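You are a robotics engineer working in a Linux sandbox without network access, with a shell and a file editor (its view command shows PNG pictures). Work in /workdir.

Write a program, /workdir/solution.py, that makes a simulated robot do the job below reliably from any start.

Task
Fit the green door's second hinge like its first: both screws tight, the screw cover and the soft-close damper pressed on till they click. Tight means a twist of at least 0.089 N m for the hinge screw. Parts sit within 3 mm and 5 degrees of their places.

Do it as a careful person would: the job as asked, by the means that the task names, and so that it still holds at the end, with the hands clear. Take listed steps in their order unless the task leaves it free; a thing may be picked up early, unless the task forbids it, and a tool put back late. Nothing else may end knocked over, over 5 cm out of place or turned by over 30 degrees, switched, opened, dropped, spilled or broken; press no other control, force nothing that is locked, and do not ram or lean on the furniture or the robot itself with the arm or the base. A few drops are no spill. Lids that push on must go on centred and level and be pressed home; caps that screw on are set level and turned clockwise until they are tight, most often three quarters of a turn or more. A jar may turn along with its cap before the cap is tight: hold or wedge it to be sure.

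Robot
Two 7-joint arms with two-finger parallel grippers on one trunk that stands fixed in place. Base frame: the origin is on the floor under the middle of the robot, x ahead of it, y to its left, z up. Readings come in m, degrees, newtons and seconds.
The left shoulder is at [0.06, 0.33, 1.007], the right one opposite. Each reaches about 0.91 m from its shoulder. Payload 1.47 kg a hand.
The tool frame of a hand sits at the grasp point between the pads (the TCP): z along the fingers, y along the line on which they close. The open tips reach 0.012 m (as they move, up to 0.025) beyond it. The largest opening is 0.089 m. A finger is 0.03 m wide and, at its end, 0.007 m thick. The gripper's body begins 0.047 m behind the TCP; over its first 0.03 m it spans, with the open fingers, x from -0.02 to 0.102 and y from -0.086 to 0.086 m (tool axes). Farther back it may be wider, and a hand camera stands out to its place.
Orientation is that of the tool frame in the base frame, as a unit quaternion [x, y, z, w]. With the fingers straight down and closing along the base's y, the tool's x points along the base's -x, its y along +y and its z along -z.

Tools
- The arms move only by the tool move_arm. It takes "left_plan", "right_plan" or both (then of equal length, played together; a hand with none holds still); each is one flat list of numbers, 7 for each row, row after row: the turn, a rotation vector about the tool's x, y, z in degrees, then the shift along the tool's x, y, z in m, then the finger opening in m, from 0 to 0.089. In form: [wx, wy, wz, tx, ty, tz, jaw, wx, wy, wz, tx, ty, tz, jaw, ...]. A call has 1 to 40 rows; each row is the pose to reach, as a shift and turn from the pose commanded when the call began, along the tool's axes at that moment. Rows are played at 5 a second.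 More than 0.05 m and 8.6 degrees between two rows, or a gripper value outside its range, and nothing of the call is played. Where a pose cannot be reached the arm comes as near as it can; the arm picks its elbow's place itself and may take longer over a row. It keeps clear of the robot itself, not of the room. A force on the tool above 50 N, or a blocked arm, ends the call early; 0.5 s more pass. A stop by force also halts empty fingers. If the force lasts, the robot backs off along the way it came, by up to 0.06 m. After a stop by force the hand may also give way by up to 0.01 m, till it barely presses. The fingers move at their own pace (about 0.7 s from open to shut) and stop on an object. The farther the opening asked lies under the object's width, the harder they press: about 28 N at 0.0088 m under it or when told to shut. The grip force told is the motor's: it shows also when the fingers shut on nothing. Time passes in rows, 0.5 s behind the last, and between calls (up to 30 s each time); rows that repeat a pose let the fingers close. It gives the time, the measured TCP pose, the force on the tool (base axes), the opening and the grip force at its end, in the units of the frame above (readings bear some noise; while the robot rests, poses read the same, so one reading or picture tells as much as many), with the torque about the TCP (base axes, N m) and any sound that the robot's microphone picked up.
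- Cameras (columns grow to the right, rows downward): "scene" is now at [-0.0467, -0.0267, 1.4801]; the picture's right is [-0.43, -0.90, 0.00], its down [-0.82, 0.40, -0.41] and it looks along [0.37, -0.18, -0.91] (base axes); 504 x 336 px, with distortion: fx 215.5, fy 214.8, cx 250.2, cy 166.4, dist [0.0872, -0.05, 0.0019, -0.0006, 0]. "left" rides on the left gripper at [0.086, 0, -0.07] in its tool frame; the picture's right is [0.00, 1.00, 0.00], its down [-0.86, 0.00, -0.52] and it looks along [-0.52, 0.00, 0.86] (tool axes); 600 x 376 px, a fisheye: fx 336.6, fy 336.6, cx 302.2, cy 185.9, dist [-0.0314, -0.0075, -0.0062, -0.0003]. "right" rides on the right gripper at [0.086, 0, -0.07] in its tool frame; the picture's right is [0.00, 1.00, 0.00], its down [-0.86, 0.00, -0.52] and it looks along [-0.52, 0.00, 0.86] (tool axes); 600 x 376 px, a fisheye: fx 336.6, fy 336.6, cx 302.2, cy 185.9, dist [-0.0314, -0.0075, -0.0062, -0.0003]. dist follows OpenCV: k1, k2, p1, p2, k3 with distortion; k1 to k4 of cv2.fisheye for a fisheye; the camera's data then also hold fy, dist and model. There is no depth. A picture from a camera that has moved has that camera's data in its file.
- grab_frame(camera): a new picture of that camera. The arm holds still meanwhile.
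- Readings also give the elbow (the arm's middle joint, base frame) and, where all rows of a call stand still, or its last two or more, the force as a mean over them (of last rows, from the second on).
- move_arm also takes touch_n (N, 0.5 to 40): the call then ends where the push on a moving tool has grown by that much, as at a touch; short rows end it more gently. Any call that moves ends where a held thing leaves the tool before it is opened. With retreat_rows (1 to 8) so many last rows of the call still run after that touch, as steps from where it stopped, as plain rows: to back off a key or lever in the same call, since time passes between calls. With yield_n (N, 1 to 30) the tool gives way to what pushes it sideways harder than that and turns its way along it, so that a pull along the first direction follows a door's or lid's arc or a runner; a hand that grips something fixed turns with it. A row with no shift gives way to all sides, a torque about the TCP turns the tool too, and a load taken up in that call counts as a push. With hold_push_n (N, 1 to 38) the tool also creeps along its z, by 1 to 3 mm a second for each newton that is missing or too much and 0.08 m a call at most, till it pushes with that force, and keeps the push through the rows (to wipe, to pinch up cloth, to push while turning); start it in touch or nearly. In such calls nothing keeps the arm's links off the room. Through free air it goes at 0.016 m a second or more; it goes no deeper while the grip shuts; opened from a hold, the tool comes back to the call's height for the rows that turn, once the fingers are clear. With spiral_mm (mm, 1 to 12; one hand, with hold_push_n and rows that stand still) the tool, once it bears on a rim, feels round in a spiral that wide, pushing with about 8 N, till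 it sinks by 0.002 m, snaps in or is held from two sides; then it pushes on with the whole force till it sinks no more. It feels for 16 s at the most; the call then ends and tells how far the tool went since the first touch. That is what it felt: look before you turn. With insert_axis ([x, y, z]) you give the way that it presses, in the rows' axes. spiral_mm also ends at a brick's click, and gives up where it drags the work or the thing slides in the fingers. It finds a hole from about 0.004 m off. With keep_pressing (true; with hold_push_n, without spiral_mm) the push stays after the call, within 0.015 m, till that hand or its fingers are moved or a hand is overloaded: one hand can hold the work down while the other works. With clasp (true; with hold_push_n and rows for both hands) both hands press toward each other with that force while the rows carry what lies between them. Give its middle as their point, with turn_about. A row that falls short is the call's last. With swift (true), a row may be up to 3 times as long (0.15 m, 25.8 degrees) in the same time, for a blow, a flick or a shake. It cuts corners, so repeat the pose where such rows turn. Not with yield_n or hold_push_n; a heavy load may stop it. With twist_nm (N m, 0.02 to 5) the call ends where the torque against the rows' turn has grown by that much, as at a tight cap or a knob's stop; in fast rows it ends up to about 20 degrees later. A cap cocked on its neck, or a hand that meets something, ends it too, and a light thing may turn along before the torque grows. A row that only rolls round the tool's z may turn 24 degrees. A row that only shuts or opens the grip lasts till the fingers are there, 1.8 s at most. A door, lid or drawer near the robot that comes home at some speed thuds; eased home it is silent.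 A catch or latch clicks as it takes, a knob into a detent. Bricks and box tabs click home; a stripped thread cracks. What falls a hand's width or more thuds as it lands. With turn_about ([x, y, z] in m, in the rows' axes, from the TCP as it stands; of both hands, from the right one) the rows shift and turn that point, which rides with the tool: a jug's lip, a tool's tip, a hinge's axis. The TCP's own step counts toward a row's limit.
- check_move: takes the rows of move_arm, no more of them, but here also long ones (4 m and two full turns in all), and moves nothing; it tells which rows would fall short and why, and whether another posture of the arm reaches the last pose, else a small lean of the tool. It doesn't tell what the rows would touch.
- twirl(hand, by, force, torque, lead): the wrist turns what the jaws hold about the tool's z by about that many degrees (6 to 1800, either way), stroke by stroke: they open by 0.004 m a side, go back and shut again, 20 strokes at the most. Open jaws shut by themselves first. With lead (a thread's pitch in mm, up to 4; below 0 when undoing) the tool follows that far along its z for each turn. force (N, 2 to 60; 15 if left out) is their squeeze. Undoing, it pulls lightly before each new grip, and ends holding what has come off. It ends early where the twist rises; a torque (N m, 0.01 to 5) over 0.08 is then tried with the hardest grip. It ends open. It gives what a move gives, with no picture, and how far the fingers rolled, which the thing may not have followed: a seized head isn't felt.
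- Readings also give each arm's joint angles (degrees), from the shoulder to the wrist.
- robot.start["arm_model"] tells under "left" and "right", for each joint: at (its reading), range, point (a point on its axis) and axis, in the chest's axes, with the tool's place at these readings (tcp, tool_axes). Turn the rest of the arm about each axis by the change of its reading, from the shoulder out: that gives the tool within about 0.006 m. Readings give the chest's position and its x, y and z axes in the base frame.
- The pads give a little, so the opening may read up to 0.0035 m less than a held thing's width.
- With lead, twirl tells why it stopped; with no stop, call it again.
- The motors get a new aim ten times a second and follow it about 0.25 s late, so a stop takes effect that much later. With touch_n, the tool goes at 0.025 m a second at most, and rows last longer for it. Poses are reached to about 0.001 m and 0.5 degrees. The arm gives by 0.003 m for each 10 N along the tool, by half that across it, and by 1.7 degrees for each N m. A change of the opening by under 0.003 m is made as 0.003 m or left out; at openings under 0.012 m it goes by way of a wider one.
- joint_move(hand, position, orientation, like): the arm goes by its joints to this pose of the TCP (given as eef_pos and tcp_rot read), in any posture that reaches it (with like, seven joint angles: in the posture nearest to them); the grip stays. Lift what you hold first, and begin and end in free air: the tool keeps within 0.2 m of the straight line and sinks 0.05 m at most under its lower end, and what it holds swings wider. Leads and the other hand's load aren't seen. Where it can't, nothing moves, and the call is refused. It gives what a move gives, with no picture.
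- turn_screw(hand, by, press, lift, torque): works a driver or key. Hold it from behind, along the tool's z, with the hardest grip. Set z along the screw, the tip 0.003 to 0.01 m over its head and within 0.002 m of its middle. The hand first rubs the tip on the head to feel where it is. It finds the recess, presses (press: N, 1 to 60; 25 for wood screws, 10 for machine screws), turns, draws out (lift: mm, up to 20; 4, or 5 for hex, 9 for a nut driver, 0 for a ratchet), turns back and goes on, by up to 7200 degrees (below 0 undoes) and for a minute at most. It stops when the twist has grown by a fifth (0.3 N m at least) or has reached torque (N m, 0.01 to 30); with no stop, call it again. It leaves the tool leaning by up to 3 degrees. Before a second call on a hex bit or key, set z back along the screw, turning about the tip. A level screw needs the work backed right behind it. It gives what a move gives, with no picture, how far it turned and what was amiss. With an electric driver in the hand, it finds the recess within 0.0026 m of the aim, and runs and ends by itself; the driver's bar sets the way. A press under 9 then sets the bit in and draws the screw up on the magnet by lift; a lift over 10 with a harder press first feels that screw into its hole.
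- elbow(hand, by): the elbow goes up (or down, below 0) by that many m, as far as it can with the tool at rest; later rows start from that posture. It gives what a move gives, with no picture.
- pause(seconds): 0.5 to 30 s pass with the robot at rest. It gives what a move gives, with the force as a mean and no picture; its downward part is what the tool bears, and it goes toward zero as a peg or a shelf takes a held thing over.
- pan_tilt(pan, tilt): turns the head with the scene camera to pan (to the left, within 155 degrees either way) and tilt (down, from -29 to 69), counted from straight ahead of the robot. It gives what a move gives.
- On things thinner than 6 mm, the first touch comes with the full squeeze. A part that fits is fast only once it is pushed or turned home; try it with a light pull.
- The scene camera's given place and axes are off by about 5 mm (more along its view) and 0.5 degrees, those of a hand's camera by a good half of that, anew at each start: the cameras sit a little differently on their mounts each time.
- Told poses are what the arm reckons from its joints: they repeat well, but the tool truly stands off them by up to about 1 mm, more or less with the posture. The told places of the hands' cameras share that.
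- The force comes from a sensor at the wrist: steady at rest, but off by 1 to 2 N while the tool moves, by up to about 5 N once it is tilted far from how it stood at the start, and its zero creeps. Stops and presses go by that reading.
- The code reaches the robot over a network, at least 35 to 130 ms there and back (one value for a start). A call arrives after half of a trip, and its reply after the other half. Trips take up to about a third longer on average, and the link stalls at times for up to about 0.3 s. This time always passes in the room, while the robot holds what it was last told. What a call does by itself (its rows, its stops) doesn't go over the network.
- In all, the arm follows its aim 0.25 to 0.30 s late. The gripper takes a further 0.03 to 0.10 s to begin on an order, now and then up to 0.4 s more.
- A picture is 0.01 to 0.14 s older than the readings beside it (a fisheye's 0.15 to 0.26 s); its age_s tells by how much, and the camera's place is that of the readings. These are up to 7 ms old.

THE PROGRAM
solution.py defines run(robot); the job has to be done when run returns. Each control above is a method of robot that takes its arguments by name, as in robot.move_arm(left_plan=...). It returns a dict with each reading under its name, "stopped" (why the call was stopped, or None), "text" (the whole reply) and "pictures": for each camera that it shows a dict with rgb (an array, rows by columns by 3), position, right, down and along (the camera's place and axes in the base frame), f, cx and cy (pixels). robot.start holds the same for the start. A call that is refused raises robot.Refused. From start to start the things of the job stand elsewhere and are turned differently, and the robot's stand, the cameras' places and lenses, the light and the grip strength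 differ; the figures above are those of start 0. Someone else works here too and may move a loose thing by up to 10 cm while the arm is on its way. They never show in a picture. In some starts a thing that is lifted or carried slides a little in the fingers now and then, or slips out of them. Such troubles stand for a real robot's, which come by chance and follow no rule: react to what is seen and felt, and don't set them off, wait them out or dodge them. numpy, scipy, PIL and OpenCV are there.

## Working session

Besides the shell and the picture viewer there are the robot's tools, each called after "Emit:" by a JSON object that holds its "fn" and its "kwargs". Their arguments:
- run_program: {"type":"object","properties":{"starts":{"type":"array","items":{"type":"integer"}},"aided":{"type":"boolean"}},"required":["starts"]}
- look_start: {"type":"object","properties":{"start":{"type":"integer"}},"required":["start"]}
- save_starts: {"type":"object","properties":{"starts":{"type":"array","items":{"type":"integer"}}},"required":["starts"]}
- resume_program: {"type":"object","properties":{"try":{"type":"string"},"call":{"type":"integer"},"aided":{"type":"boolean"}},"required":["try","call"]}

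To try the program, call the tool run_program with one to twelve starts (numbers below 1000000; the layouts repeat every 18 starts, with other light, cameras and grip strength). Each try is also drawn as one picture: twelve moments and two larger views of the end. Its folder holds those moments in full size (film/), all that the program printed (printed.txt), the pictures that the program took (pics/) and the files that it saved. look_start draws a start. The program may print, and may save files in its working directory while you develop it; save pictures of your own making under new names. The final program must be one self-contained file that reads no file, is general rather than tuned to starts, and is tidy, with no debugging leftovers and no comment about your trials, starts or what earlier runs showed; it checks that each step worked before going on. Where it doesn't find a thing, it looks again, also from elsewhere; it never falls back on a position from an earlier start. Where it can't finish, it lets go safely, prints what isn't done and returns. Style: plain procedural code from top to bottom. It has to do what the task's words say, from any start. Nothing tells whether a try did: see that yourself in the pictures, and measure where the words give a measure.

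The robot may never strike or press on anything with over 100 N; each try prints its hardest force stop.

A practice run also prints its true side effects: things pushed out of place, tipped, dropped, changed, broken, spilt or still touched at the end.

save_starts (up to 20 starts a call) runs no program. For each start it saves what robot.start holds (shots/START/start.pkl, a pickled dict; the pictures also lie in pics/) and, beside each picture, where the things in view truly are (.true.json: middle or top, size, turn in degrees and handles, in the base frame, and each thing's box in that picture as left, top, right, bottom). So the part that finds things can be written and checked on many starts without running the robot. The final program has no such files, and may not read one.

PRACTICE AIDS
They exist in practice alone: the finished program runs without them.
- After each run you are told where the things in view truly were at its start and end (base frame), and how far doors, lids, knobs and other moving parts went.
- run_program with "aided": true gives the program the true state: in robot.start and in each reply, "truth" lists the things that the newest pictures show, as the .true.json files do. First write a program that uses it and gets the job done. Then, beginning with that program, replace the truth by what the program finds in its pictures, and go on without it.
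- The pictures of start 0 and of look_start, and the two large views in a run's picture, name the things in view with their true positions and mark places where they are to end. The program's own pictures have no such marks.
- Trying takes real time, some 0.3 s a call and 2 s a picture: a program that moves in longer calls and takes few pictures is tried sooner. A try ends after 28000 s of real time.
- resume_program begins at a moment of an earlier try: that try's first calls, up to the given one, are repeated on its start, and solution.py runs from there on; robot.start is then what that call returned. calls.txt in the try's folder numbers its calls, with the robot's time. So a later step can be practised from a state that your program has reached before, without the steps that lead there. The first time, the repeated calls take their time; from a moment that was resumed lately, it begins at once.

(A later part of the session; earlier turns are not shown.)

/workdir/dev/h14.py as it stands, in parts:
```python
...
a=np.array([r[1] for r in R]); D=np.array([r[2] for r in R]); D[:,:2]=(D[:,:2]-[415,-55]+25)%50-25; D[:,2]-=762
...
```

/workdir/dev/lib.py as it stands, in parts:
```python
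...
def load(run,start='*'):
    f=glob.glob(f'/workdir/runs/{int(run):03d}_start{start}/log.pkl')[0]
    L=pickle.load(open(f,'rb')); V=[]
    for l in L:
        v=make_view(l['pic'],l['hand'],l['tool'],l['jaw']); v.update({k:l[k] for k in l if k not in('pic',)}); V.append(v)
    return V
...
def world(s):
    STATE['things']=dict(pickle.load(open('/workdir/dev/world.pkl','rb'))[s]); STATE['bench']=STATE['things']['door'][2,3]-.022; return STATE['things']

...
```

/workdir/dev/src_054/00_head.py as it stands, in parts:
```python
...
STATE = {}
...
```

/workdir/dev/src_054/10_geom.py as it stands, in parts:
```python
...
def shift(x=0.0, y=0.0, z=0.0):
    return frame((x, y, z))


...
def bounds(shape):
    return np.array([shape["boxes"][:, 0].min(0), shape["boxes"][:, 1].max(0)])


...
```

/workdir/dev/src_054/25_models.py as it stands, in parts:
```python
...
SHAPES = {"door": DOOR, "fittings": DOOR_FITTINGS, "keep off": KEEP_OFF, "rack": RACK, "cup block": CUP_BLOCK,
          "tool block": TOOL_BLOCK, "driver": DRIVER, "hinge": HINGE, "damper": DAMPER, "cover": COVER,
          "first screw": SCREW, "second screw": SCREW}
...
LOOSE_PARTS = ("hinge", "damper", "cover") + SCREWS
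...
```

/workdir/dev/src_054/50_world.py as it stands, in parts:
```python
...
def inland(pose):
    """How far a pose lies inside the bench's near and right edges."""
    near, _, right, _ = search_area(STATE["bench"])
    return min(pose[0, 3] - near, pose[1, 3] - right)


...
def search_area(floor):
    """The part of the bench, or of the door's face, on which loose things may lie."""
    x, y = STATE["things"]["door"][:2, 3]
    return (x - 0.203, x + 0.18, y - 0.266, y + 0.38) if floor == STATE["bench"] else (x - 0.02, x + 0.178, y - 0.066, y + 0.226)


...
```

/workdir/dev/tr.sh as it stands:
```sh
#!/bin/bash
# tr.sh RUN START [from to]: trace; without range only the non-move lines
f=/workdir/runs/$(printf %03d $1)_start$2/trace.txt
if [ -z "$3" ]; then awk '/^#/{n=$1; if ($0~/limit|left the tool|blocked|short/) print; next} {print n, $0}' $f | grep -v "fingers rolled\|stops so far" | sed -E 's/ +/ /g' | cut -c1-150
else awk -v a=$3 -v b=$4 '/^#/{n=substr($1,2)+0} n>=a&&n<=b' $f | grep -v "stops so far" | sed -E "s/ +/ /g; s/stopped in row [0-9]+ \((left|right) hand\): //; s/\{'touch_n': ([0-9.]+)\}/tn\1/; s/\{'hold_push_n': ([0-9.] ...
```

```bash
cd /workdir && ls runs/055_start87/pics | grep png | sed -n 18,40p | tr '\n' ' '; cat > dev/p87.py <<'EOF'
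import cv2,json,glob,numpy as np
from scipy.spatial.transform import Rotation
def proj(j,p):
    R=np.array([j['right'],j['down'],j['along']]); q=R@(np.array(p)-j['position'])
    uv,_=cv2.fisheye.projectPoints(q.reshape(1,1,3),np.zeros(3),np.zeros(3),np.array([[j['f'],0,j['cx']],[0,j['fy'],j['cy']],[0,0,1.]]),np.array(j['dist'][:4],float)); return uv.ravel(),q[2]
tiles=[]
for f in sorted(glob.glob('runs/055_start87/pics/*_[rl]*.png')):
    n=int(f.split('/')[-1][:3])
    if n<76 or n>150: continue
    j=json.load(open(f[:-4]+'.json'))
    p=[.339,-.38,.74] if n>85 else [.35,-.334,.752]
    uv,z=proj(j,p)
    if z>0 and 20<uv[0]<580 and 20<uv[1]<356:
        im=cv2.imread(f); half=max(45,int(.075*336/np.linalg.norm(np.array(p)-j['position']))); k=320/(2*half)
        t=cv2.warpAffine(im,np.array([[k,0,160-uv[0]*k],[0,k,160-uv[1]*k]]),(320,320),flags=cv2.INTER_CUBIC); cv2.putText(t,str(n),(2,14),0,.5,(0,255,255),1); tiles.append(t)
tiles=tiles[:8]; tiles+=[tiles[0]*0]*(-len(tiles)%4)
cv2.imwrite('view/a.png',np.vstack([np.hstack(tiles[i:i+4]) for i in range(0,len(tiles),4)]))
EOF
python3 dev/p87.py; sed -n '/^def locate/,$p' src/30_search.py; grep -n "UPSETS" src/25_models.py src/30_search.py; sed -n '/^HINGE/,/^$/p' src/25_models.py; grep -n "keep off" -B1 -A3 src/25_models.py
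```

```text
079_left.png 081_left.png 098_right.png 100_right.png 114_right.png 119_right.png 125_left.png 129_left.png 135_right.png 140_right.png 144_right.png 149_right.png 154_left.png 159_left.png 163_left.png 168_left.png 174_right.png 178_right.png 182_right.png 187_right.png 192_left.png 196_left.png 201_left.png def locate(name, views, area, floor, lie=np.eye(4)):
    """The best pose of a thing that rests on this level within the area, and how sure it is."""
    shape, rests = shape_of(name), resting_poses(name, floor, lie)
    if name not in SCREWS:
        guesses = search(shape, rests, views, area, 0.0015, range(0, 360 if name in ("hinge", "damper") else 180, 4), 10)
        guesses = [guess for guess in guesses if has_room(name, guess)][:4]
        # The search may take the damper's one end for the other, and one long edge of a cover on its side for the other.
        twins = [turn("z", 180)] * (name == "damper") + [shift(z=0.01), shift(z=-0.01)] * (name == "cover" and tilt_of(lie) > 45)
        return best_lie(name, views, guesses + [guess @ twin for guess in guesses[:2] for twin in twins if has_room(name, guess @ twin)])
    lying = search(shape, rests, views, area, 0.0006, range(0, 360, 12), 3)
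    lying += [turn_about(guess, [0.004, 0, 0], 180) for guess in lying]
    # It takes views from several sides to tell a screw that stands on its head from one that lies.
    standing = [shift(*apply(guess, [-0.001, 0, 0])[:2], floor + 0.004) @ turn("y", -90) for guess in lying if len(views) > 1]
    return surest([best_lie(name, views, lying), best_lie(name, views, standing)])


def turn_about(pose, point, degrees):
    """The pose turned about the vertical through one of its own points."""
    centre = apply(pose, point)
    return shift(*centre) @ turn("z", degrees) @ shift(*-centre) @ pose

src/25_models.py:88:UPSETS = {"cover": [turn("y", 90), turn("y", 180)], "damper": [turn("x", 90), turn("x", -90), turn("x", 180), turn("y", -90)]}
src/30_search.py:136:    return max([np.eye(4)] + UPSETS.get(name, []), key=lambda lie: lie[2, :3] @ pose[2, :3])
HINGE = model(
    [box_edges(-71.4, -20.3, -8, 8, 8.6, 20.95), rectangle(-49.6, -37.55, -3.5, 3.5, 20.95), arc((-61.56, 0, 20.95), 3, weight=0.3),
     arc((0, 0, 2), 18.9, 90, 270), line((-4.5, -4.2, 10.85), (-4.5, 4.2, 10.85), 0.5), line((-0.4, -8.4, 2), (-0.4, 8.4, 2), 0.5)]
    + [edge for s in (1, -1) for edge in (
        line((17.9, s * 5, 2), (17.9, s * 30, 2)), line((2.2, s * 31, 2), (17.1, s * 31, 2)), line((1.4, s * 19.5, 2), (1.4, s * 30.2, 2)),
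        arc((9.5, s * 22.5, 2), 2.9), line((-19.8, s * 5.2, 10.85), (-5.5, s * 5.2, 10.85), 0.5), line((-14, s * 8.4, 2), (-0.9, s * 8.4, 2), 0.5))],
    [(-71.4, -20.3, -8, 8, 8.6, 20.95), (-26, -4.5, -5.2, 5.2, 3.5, 10.85), (1.4, 17.9, -31, 31, 0, 2),
     (-13.3, 13.3, -13.3, 13.3, -11.5, 2), (-17, 17, -8, 8, -11.5, 2), (-8, 8, -17, 17, -11.5, 2)])

72-
73:# Room to keep off, in the door's axes: the leaflet that leans behind the door and the label feeder beside it.
74-KEEP_OFF = model([], [(x, 400, -210, 310, -22, z) for x, z in ((185, 45), (235, 105), (280, 170), (325, 245))]
75-                 + [(-22, 112, 348, 432, -22, 42)])
76-
--
80-
81:SHAPES = {"door": DOOR, "fittings": DOOR_FITTINGS, "keep off": KEEP_OFF, "rack": RACK, "cup block": CUP_BLOCK,
82-          "tool block": TOOL_BLOCK, "driver": DRIVER, "hinge": HINGE, "damper": DAMPER, "cover": COVER,
83-          "first screw": SCREW, "second screw": SCREW}
84-SCREWS = ("first screw", "second screw")
```

View /workdir/view/a.png

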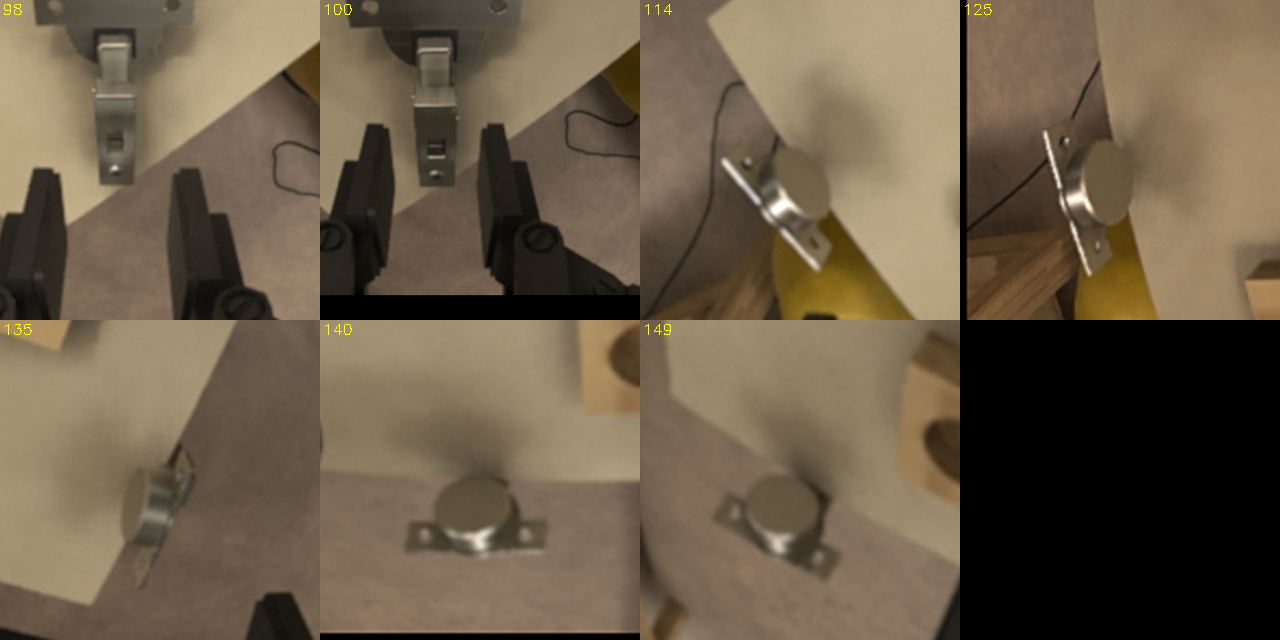

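```bash
cd /workdir && n=$(grep -n "== step 2" runs/051_start51/trace.txt | head -1 | sed -E 's/.*call ([0-9]+)/\1/'); dev/tr.sh 51 51 $n $((n+16)) | cut -c1-150; cat > dev/edge.py <<'EOF'
from lib import *
W=pickle.load(open('/workdir/dev/world.pkl','rb'))
for s in range(18):
    T=world(s)
    print(s, {n:round(inland(T[n]@shift(*bounds(SHAPES[n]).mean(0)))*1000) for n in LOOSE_PARTS if n in T})
print(search_area(STATE['bench']), T['door'][:3,3])
EOF
cd dev && python3 edge.py
```

```text
#76 t161 l p[533. 19.1 823.1] f60 tilt0.3 F[ 0.3 -0.3 -0.4] T[0.05 0.05 0.01] jaw20.9 g0 q[ 44 28 -12 104 8 48 88] e[ 20 21 124] 
== step 2 seat the hinge at call 76
#77 t163 l p[ 532.7 19. 1049.9] f60 tilt0.3 F[ 0. -0.1 -0.1] T[ 0.02 -0.01 0. ] jaw20.9 g0 q[ 44 18 -13 81 4 82 91] e[ 17 24 127] 
#78 t166 joint_move l p[ 379.4 560. 1049.8] f35 tilt0.2 F[ 0.2 0. -0.4] T[0. 0.03 0.01] jaw20.9 g0 q[ 6 -21 -35 120 -12 78 10] e[ 0 37 130] 
#79 t168 joint_move r p[ 339. -348.4 1050.1] f51 tilt10.1 F[0.1 0.4 0.1] T[-0.06 0.02 0. ] jaw20.9 g0 q[-10 -44 -1 141 8 79 -63] e[-10 -30 125] 
way 0.849 []
#80 t170 r p[ 338.4 -348.3 849.5] f51 tilt10.0 F[0. 0.4 0.2] T[-0.06 0.02 -0.01] jaw29.9 g0 q[ -6 -31 -3 168 12 40 -68] e[ -5 -32 128] 
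#81 pic 16 right 
hinge seen 0.66 [ 365.84 -314.39 756.74 51.53 -18.49 -1.33]
way 0.805 []
#82 t172 r p[ 337.6 -348.1 804.7] f51 tilt9.6 F[-0.1 0.2 0. ] T[-0.02 -0.01 -0.01] jaw29.9 g0 q[ -3 -22 -4 172 14 25 -71] e[ 0 -33 130] 
#83 pic 17 right 
hinge seen 0.7 [ 366.27 -314.35 756.66 51.03 -18.64 -0.43]
#84 t173 r p[ 338. -348.3 794.4] f51 tilt9.5 F[0.2 0.6 0.1] T[-0.09 0.04 -0.01] jaw29.9 g0 q[ -2 -19 -4 172 16 22 -72] e[ 1 -33 130] 
#85 t175 r tn2.5 p[ 338.2 -348.2 774.5] f51 tilt9.5 F[-0.1 0.2 0.1] T[-0.03 0. 0. ] jaw29.6 g0 q[ 2 -13 -7 172 21 17 -75] e[ 4 -34 130] 
#86 t176 r p[ 338. -348.2 774.5] f51 tilt9.9 F[-0.2 0.5 0.2] T[-0.05 0. 0. ] jaw15.9 g28 q[ 2 -13 -8 172 22 17 -76] e[ 4 -34 130] 
#87 t177 r p[ 337.8 -348.4 786.4] f51 tilt9.8 F[ 0. 0.3 -1. ] T[-0.05 0.01 -0.01] jaw15.9 g28 q[ 0 -17 -6 172 18 20 -74] e[ 2 -34 130] 
way 0.828 []
#88 t182 r p[ 398.7 -105.2 828. ] f-0 tilt9.1 F[-0.1 0.1 -0.7] T[-0.04 0. 0. ] jaw15.9 g28 q[ -4 7 35 134 1 48 31] e[ 14 -30 129] 
#89 pic 18 right 
held hinge 0.66 [ 0.73 0.1 -0.73 0.05 -0.09 0.09]
fixed door 0.78 [-0.29 0.39 -0.27 0.03 -0. 0. ]
#90 t183 r p[ 427.6 -105.7 807.5] f-0 tilt8.9 F[ 0. 0.4 -0.6] T[-0.08 0.01 0. ] jaw15.9 g28 q[ -3 15 33 129 -5 46 33] e[ 18 -31 128] 
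#91 t186 r tn2.0 p[ 428. -105.2 794.8] f-0 tilt8.9 F[-0.3 0.2 -0.1] T[-0.04 -0.08 0.01] jaw15.9 g28 q[ -2 17 32 129 -6 45 34] e[ 19 -31 127] TOUC
#92 t188 r tn2.0 p[ 428.1 -105.2 794.8] f-0 tilt8.9 F[-0.4 0.2 0.7] T[-0.1 -0.07 0. ] jaw15.9 g28 q[ -2 17 32 129 -6 45 34] e[ 19 -31 127] TOUCH
peck 0 0 1.1 [ 0.65 0.03 1.15 -0.01 -0.13 0.08]
0 {'hinge': 82, 'damper': 71, 'cover': 62, 'first screw': 145, 'second screw': 139}
1 {'hinge': 120, 'damper': 118, 'cover': 64, 'first screw': 101, 'second screw': 45}
2 {'hinge': 51, 'damper': 58, 'cover': 137, 'first screw': 136, 'second screw': 123}
3 {'hinge': 154, 'damper': 98, 'cover': 40, 'first screw': 62, 'second screw': 125}
4 {'hinge': 78, 'damper': 108, 'cover': 19, 'first screw': 146, 'second screw': 107}
5 {'hinge': 54, 'damper': 51, 'cover': 60, 'first screw': 107, 'second screw': 26}
6 {'hinge': 87, 'damper': 87, 'cover': 120, 'first screw': 162, 'second screw': 36}
7 {'hinge': 136, 'damper': 94, 'cover': 100, 'first screw': 82, 'second screw': 24}
8 {'hinge': 53, 'damper': 100, 'cover': 130, 'first screw': 68, 'second screw': 94}
9 {'hinge': 97, 'damper': 87, 'cover': 158, 'first screw': 120, 'second screw': 142}
10 {'hinge': 76, 'damper': 108, 'cover': 118, 'first screw': 43, 'second screw': 106}
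11 {'hinge': 54, 'damper': 159, 'cover': 116, 'first screw': 41, 'second screw': 68}
12 {'hinge': 89, 'damper': 72, 'cover': 44, 'first screw': 119, 'second screw': 158}
13 {'hinge': 121, 'damper': 62, 'cover': 12, 'first screw': 124, 'second screw': 27}
14 {'hinge': 91, 'damper': 113, 'cover': 66, 'first screw': 150, 'second screw': 163}
15 {'hinge': 36, 'damper': 97, 'cover': 55, 'first screw': 96, 'second screw': 61}
16 {'hinge': 181, 'damper': 74, 'cover': 122, 'first screw': 144, 'second screw': 95}
17 {'hinge': 34, 'damper': 88, 'cover': 154, 'first screw': 122, 'second screw': 74}
(np.float64(0.21145983544545893), np.float64(0.5944598354454589), np.float64(-0.3209531508180556), np.float64(0.32504684918194443)) [ 0.4145 -0.055   0.7622]
```

```bash
cd /workdir && md5sum solution.py dev/solution_055.py runs/055_start83/solution.py; grep -n "trace\|show(\|open(\|pickle\|truth\|TODO\|debug" solution.py | head; echo "--- comments:"; grep -n "#" solution.py | grep -v -- "# ------" | cut -c1-190; python3 - <<'EOF'
import ast,re
s=open('/workdir/solution.py').read(); t=ast.parse(s)
names=[n.name for n in t.body if isinstance(n,ast.FunctionDef)]+[x.id for n in t.body if isinstance(n,ast.Assign) for y in n.targets for x in ast.walk(y) if isinstance(x,ast.Name)]
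print('unused:',[n for n in names if len(re.findall(r'\b'+n+r'\b',s))<2]); print('longest line',max(map(len,s.split('\n'))))
EOF
python3 - <<'EOF'
import cv2,glob,json,numpy as np
tiles=[]
for s in (82,83,84,85,86,88,89,90,91,92,93):
    f=sorted(glob.glob(f'/workdir/runs/055_start{s}/pics/*_right.png'))[-2]
    im=cv2.imread(f); t=cv2.resize(im[20:356,100:500],(320,269),interpolation=cv2.INTER_AREA); cv2.putText(t,str(s),(3,16),0,.55,(0,255,255),2); tiles.append(t)
tiles.append(tiles[0]*0)
cv2.imwrite('/workdir/view/a.png',np.vstack([np.hstack(tiles[i:i+4]) for i in range(0,12,4)]))
EOF
```

```text
a978bdf5e574386aa2704043b44001ad  solution.py
a978bdf5e574386aa2704043b44001ad  dev/solution_055.py
a978bdf5e574386aa2704043b44001ad  runs/055_start83/solution.py
--- comments:
15:# The height of the TCP at which an empty hand passes over everything on the bench.
18:# The share of a model's edges that the pictures have to confirm: for a thing that is searched for, and for one whose place is known.
21:# What the program knows: the last reading, the jaws' orders, the cameras' mounts, the arms' offsets, the bench's height,
22:# the poses of the things that it has found, and what each hand holds (name, pose in the tool frame).
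341:# Hinge: origin in the middle of the cup, level with the flange's underside; x toward the screws, the arm at -x.
351:# Damper: origin under the middle of its body, level with the skirts' lower ends; x along the plunger.
359:# Cover: origin in the middle of its underside, long side along y.
361:# After a fall either face may be up, so the edges of both count alike.
366:# Screw: origin under the head, x toward the point.
373:# Door: origin in the middle of the empty bore on the top face, x away from the hinge edge, the first hinge at y = 160.
382:# The two wooden holders on the bench: origin in the middle of the top face.
386:# The wide open fingers in the tool frame.
392:# Driver: origin at the bit's tip, z up the shaft, the way bar along x with its red end out at -x.
404:# The driver's block: origin in the middle of the top face.
408:# Room to keep off, in the door's axes: the leaflet that leans behind the door and the label feeder beside it.
412:# The gripper's body, its camera and the wrist in the tool frame.
422:# How the cover and the damper can lie after a fall.
425:# The parts' places in the hinge's axes.
617:        # The search may take the damper's one end for the other, and one long edge of a cover on its side for the other.
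622:    # It takes views from several sides to tell a screw that stands on its head from one that lies.
708:            # The arm lands with some scatter about its command, so only a part of the miss is believed.
871:# Stops for pictures (hand, x, y, facing): in the base frame, from the driver, and from the door's bore.
1049:# Where, in the door's axes, and facing which way the left hand can be tilted until it lies nearly level.
1198:                # Either it is gone or this view of it is poor: views from elsewhere settle that.
1242:        # The tips rise a little as they shut; pressed down, they do not ride over the shank.
1323:# How a finger can push a part: the opening, how far the fingers point the way, their lean across it, and where on their
1324:# width they meet the part. Wide open, the inside of the lower finger reaches under and behind things.
1403:# Sideways offsets (mm) at which a part is tried where it does not go in at once.
1414:    # A small part has few edges, so a slide of it is believed only where that fits far better.
1421:        # Parts slide downward, which one picture cannot tell from a shift along its line of sight.
1602:        # The two are alike: the one that already stands in this hole is the one for it.
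1757:            # A screw may still hang between the shut fingers; it is to fall from here and not from high up.
unused: ['run']
longest line 149
```

View /workdir/view/a.png

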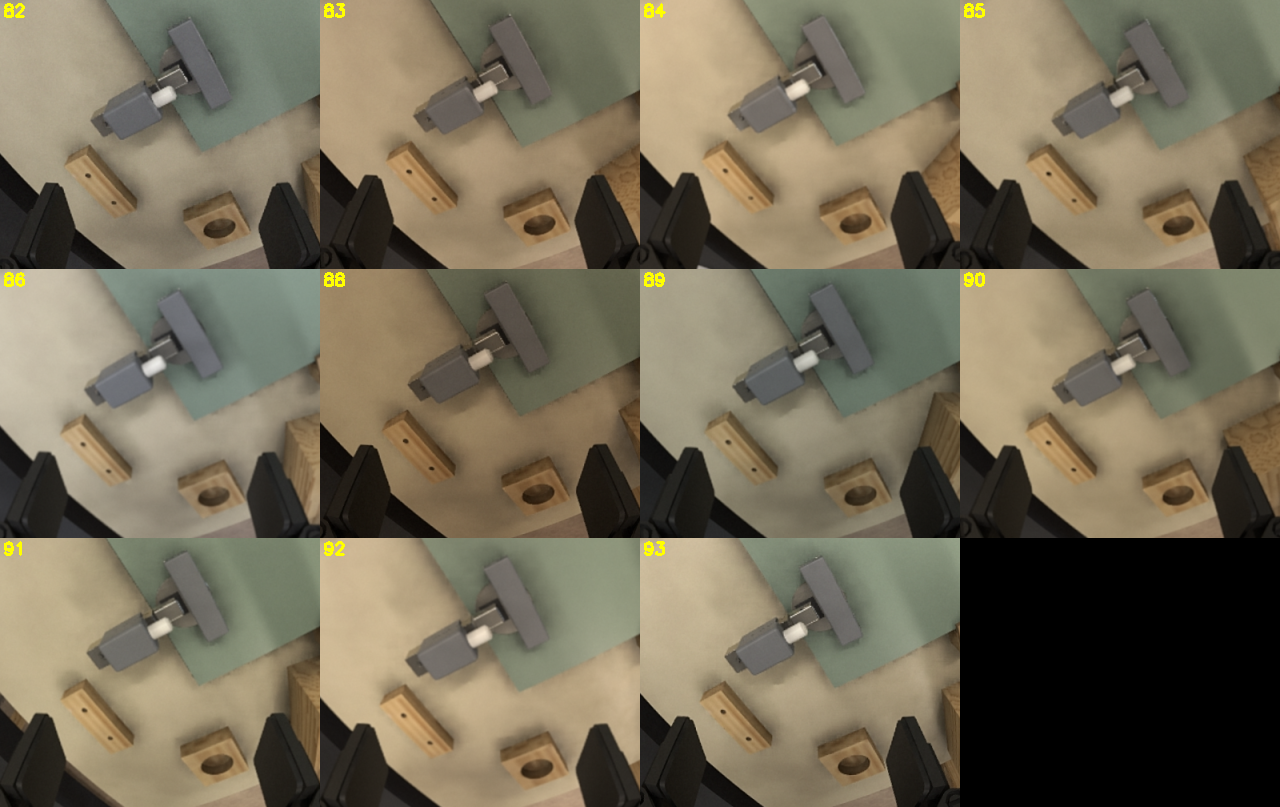

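View /workdir/runs/055_start83/film.png

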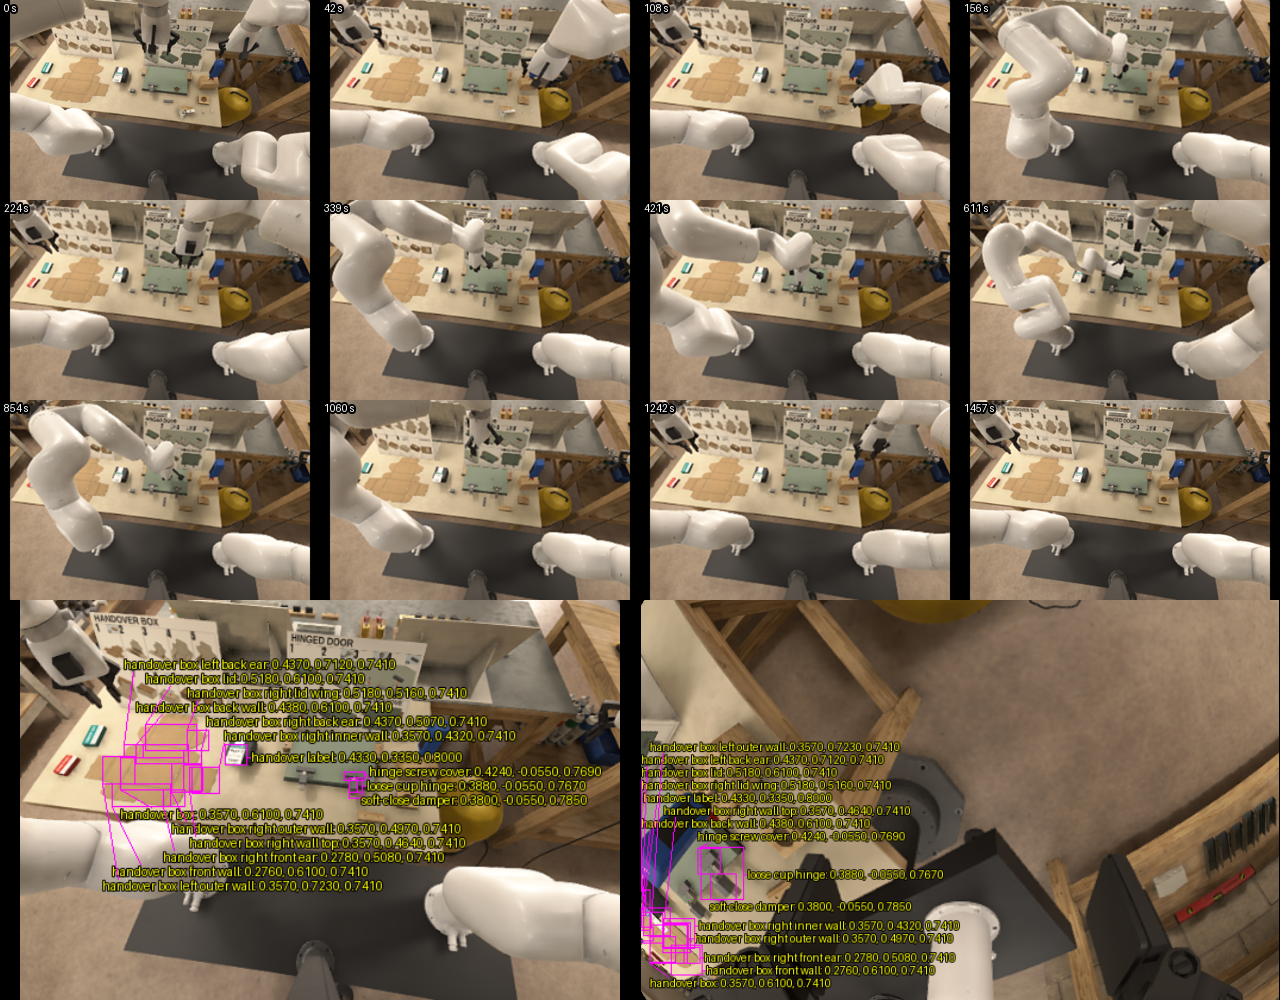

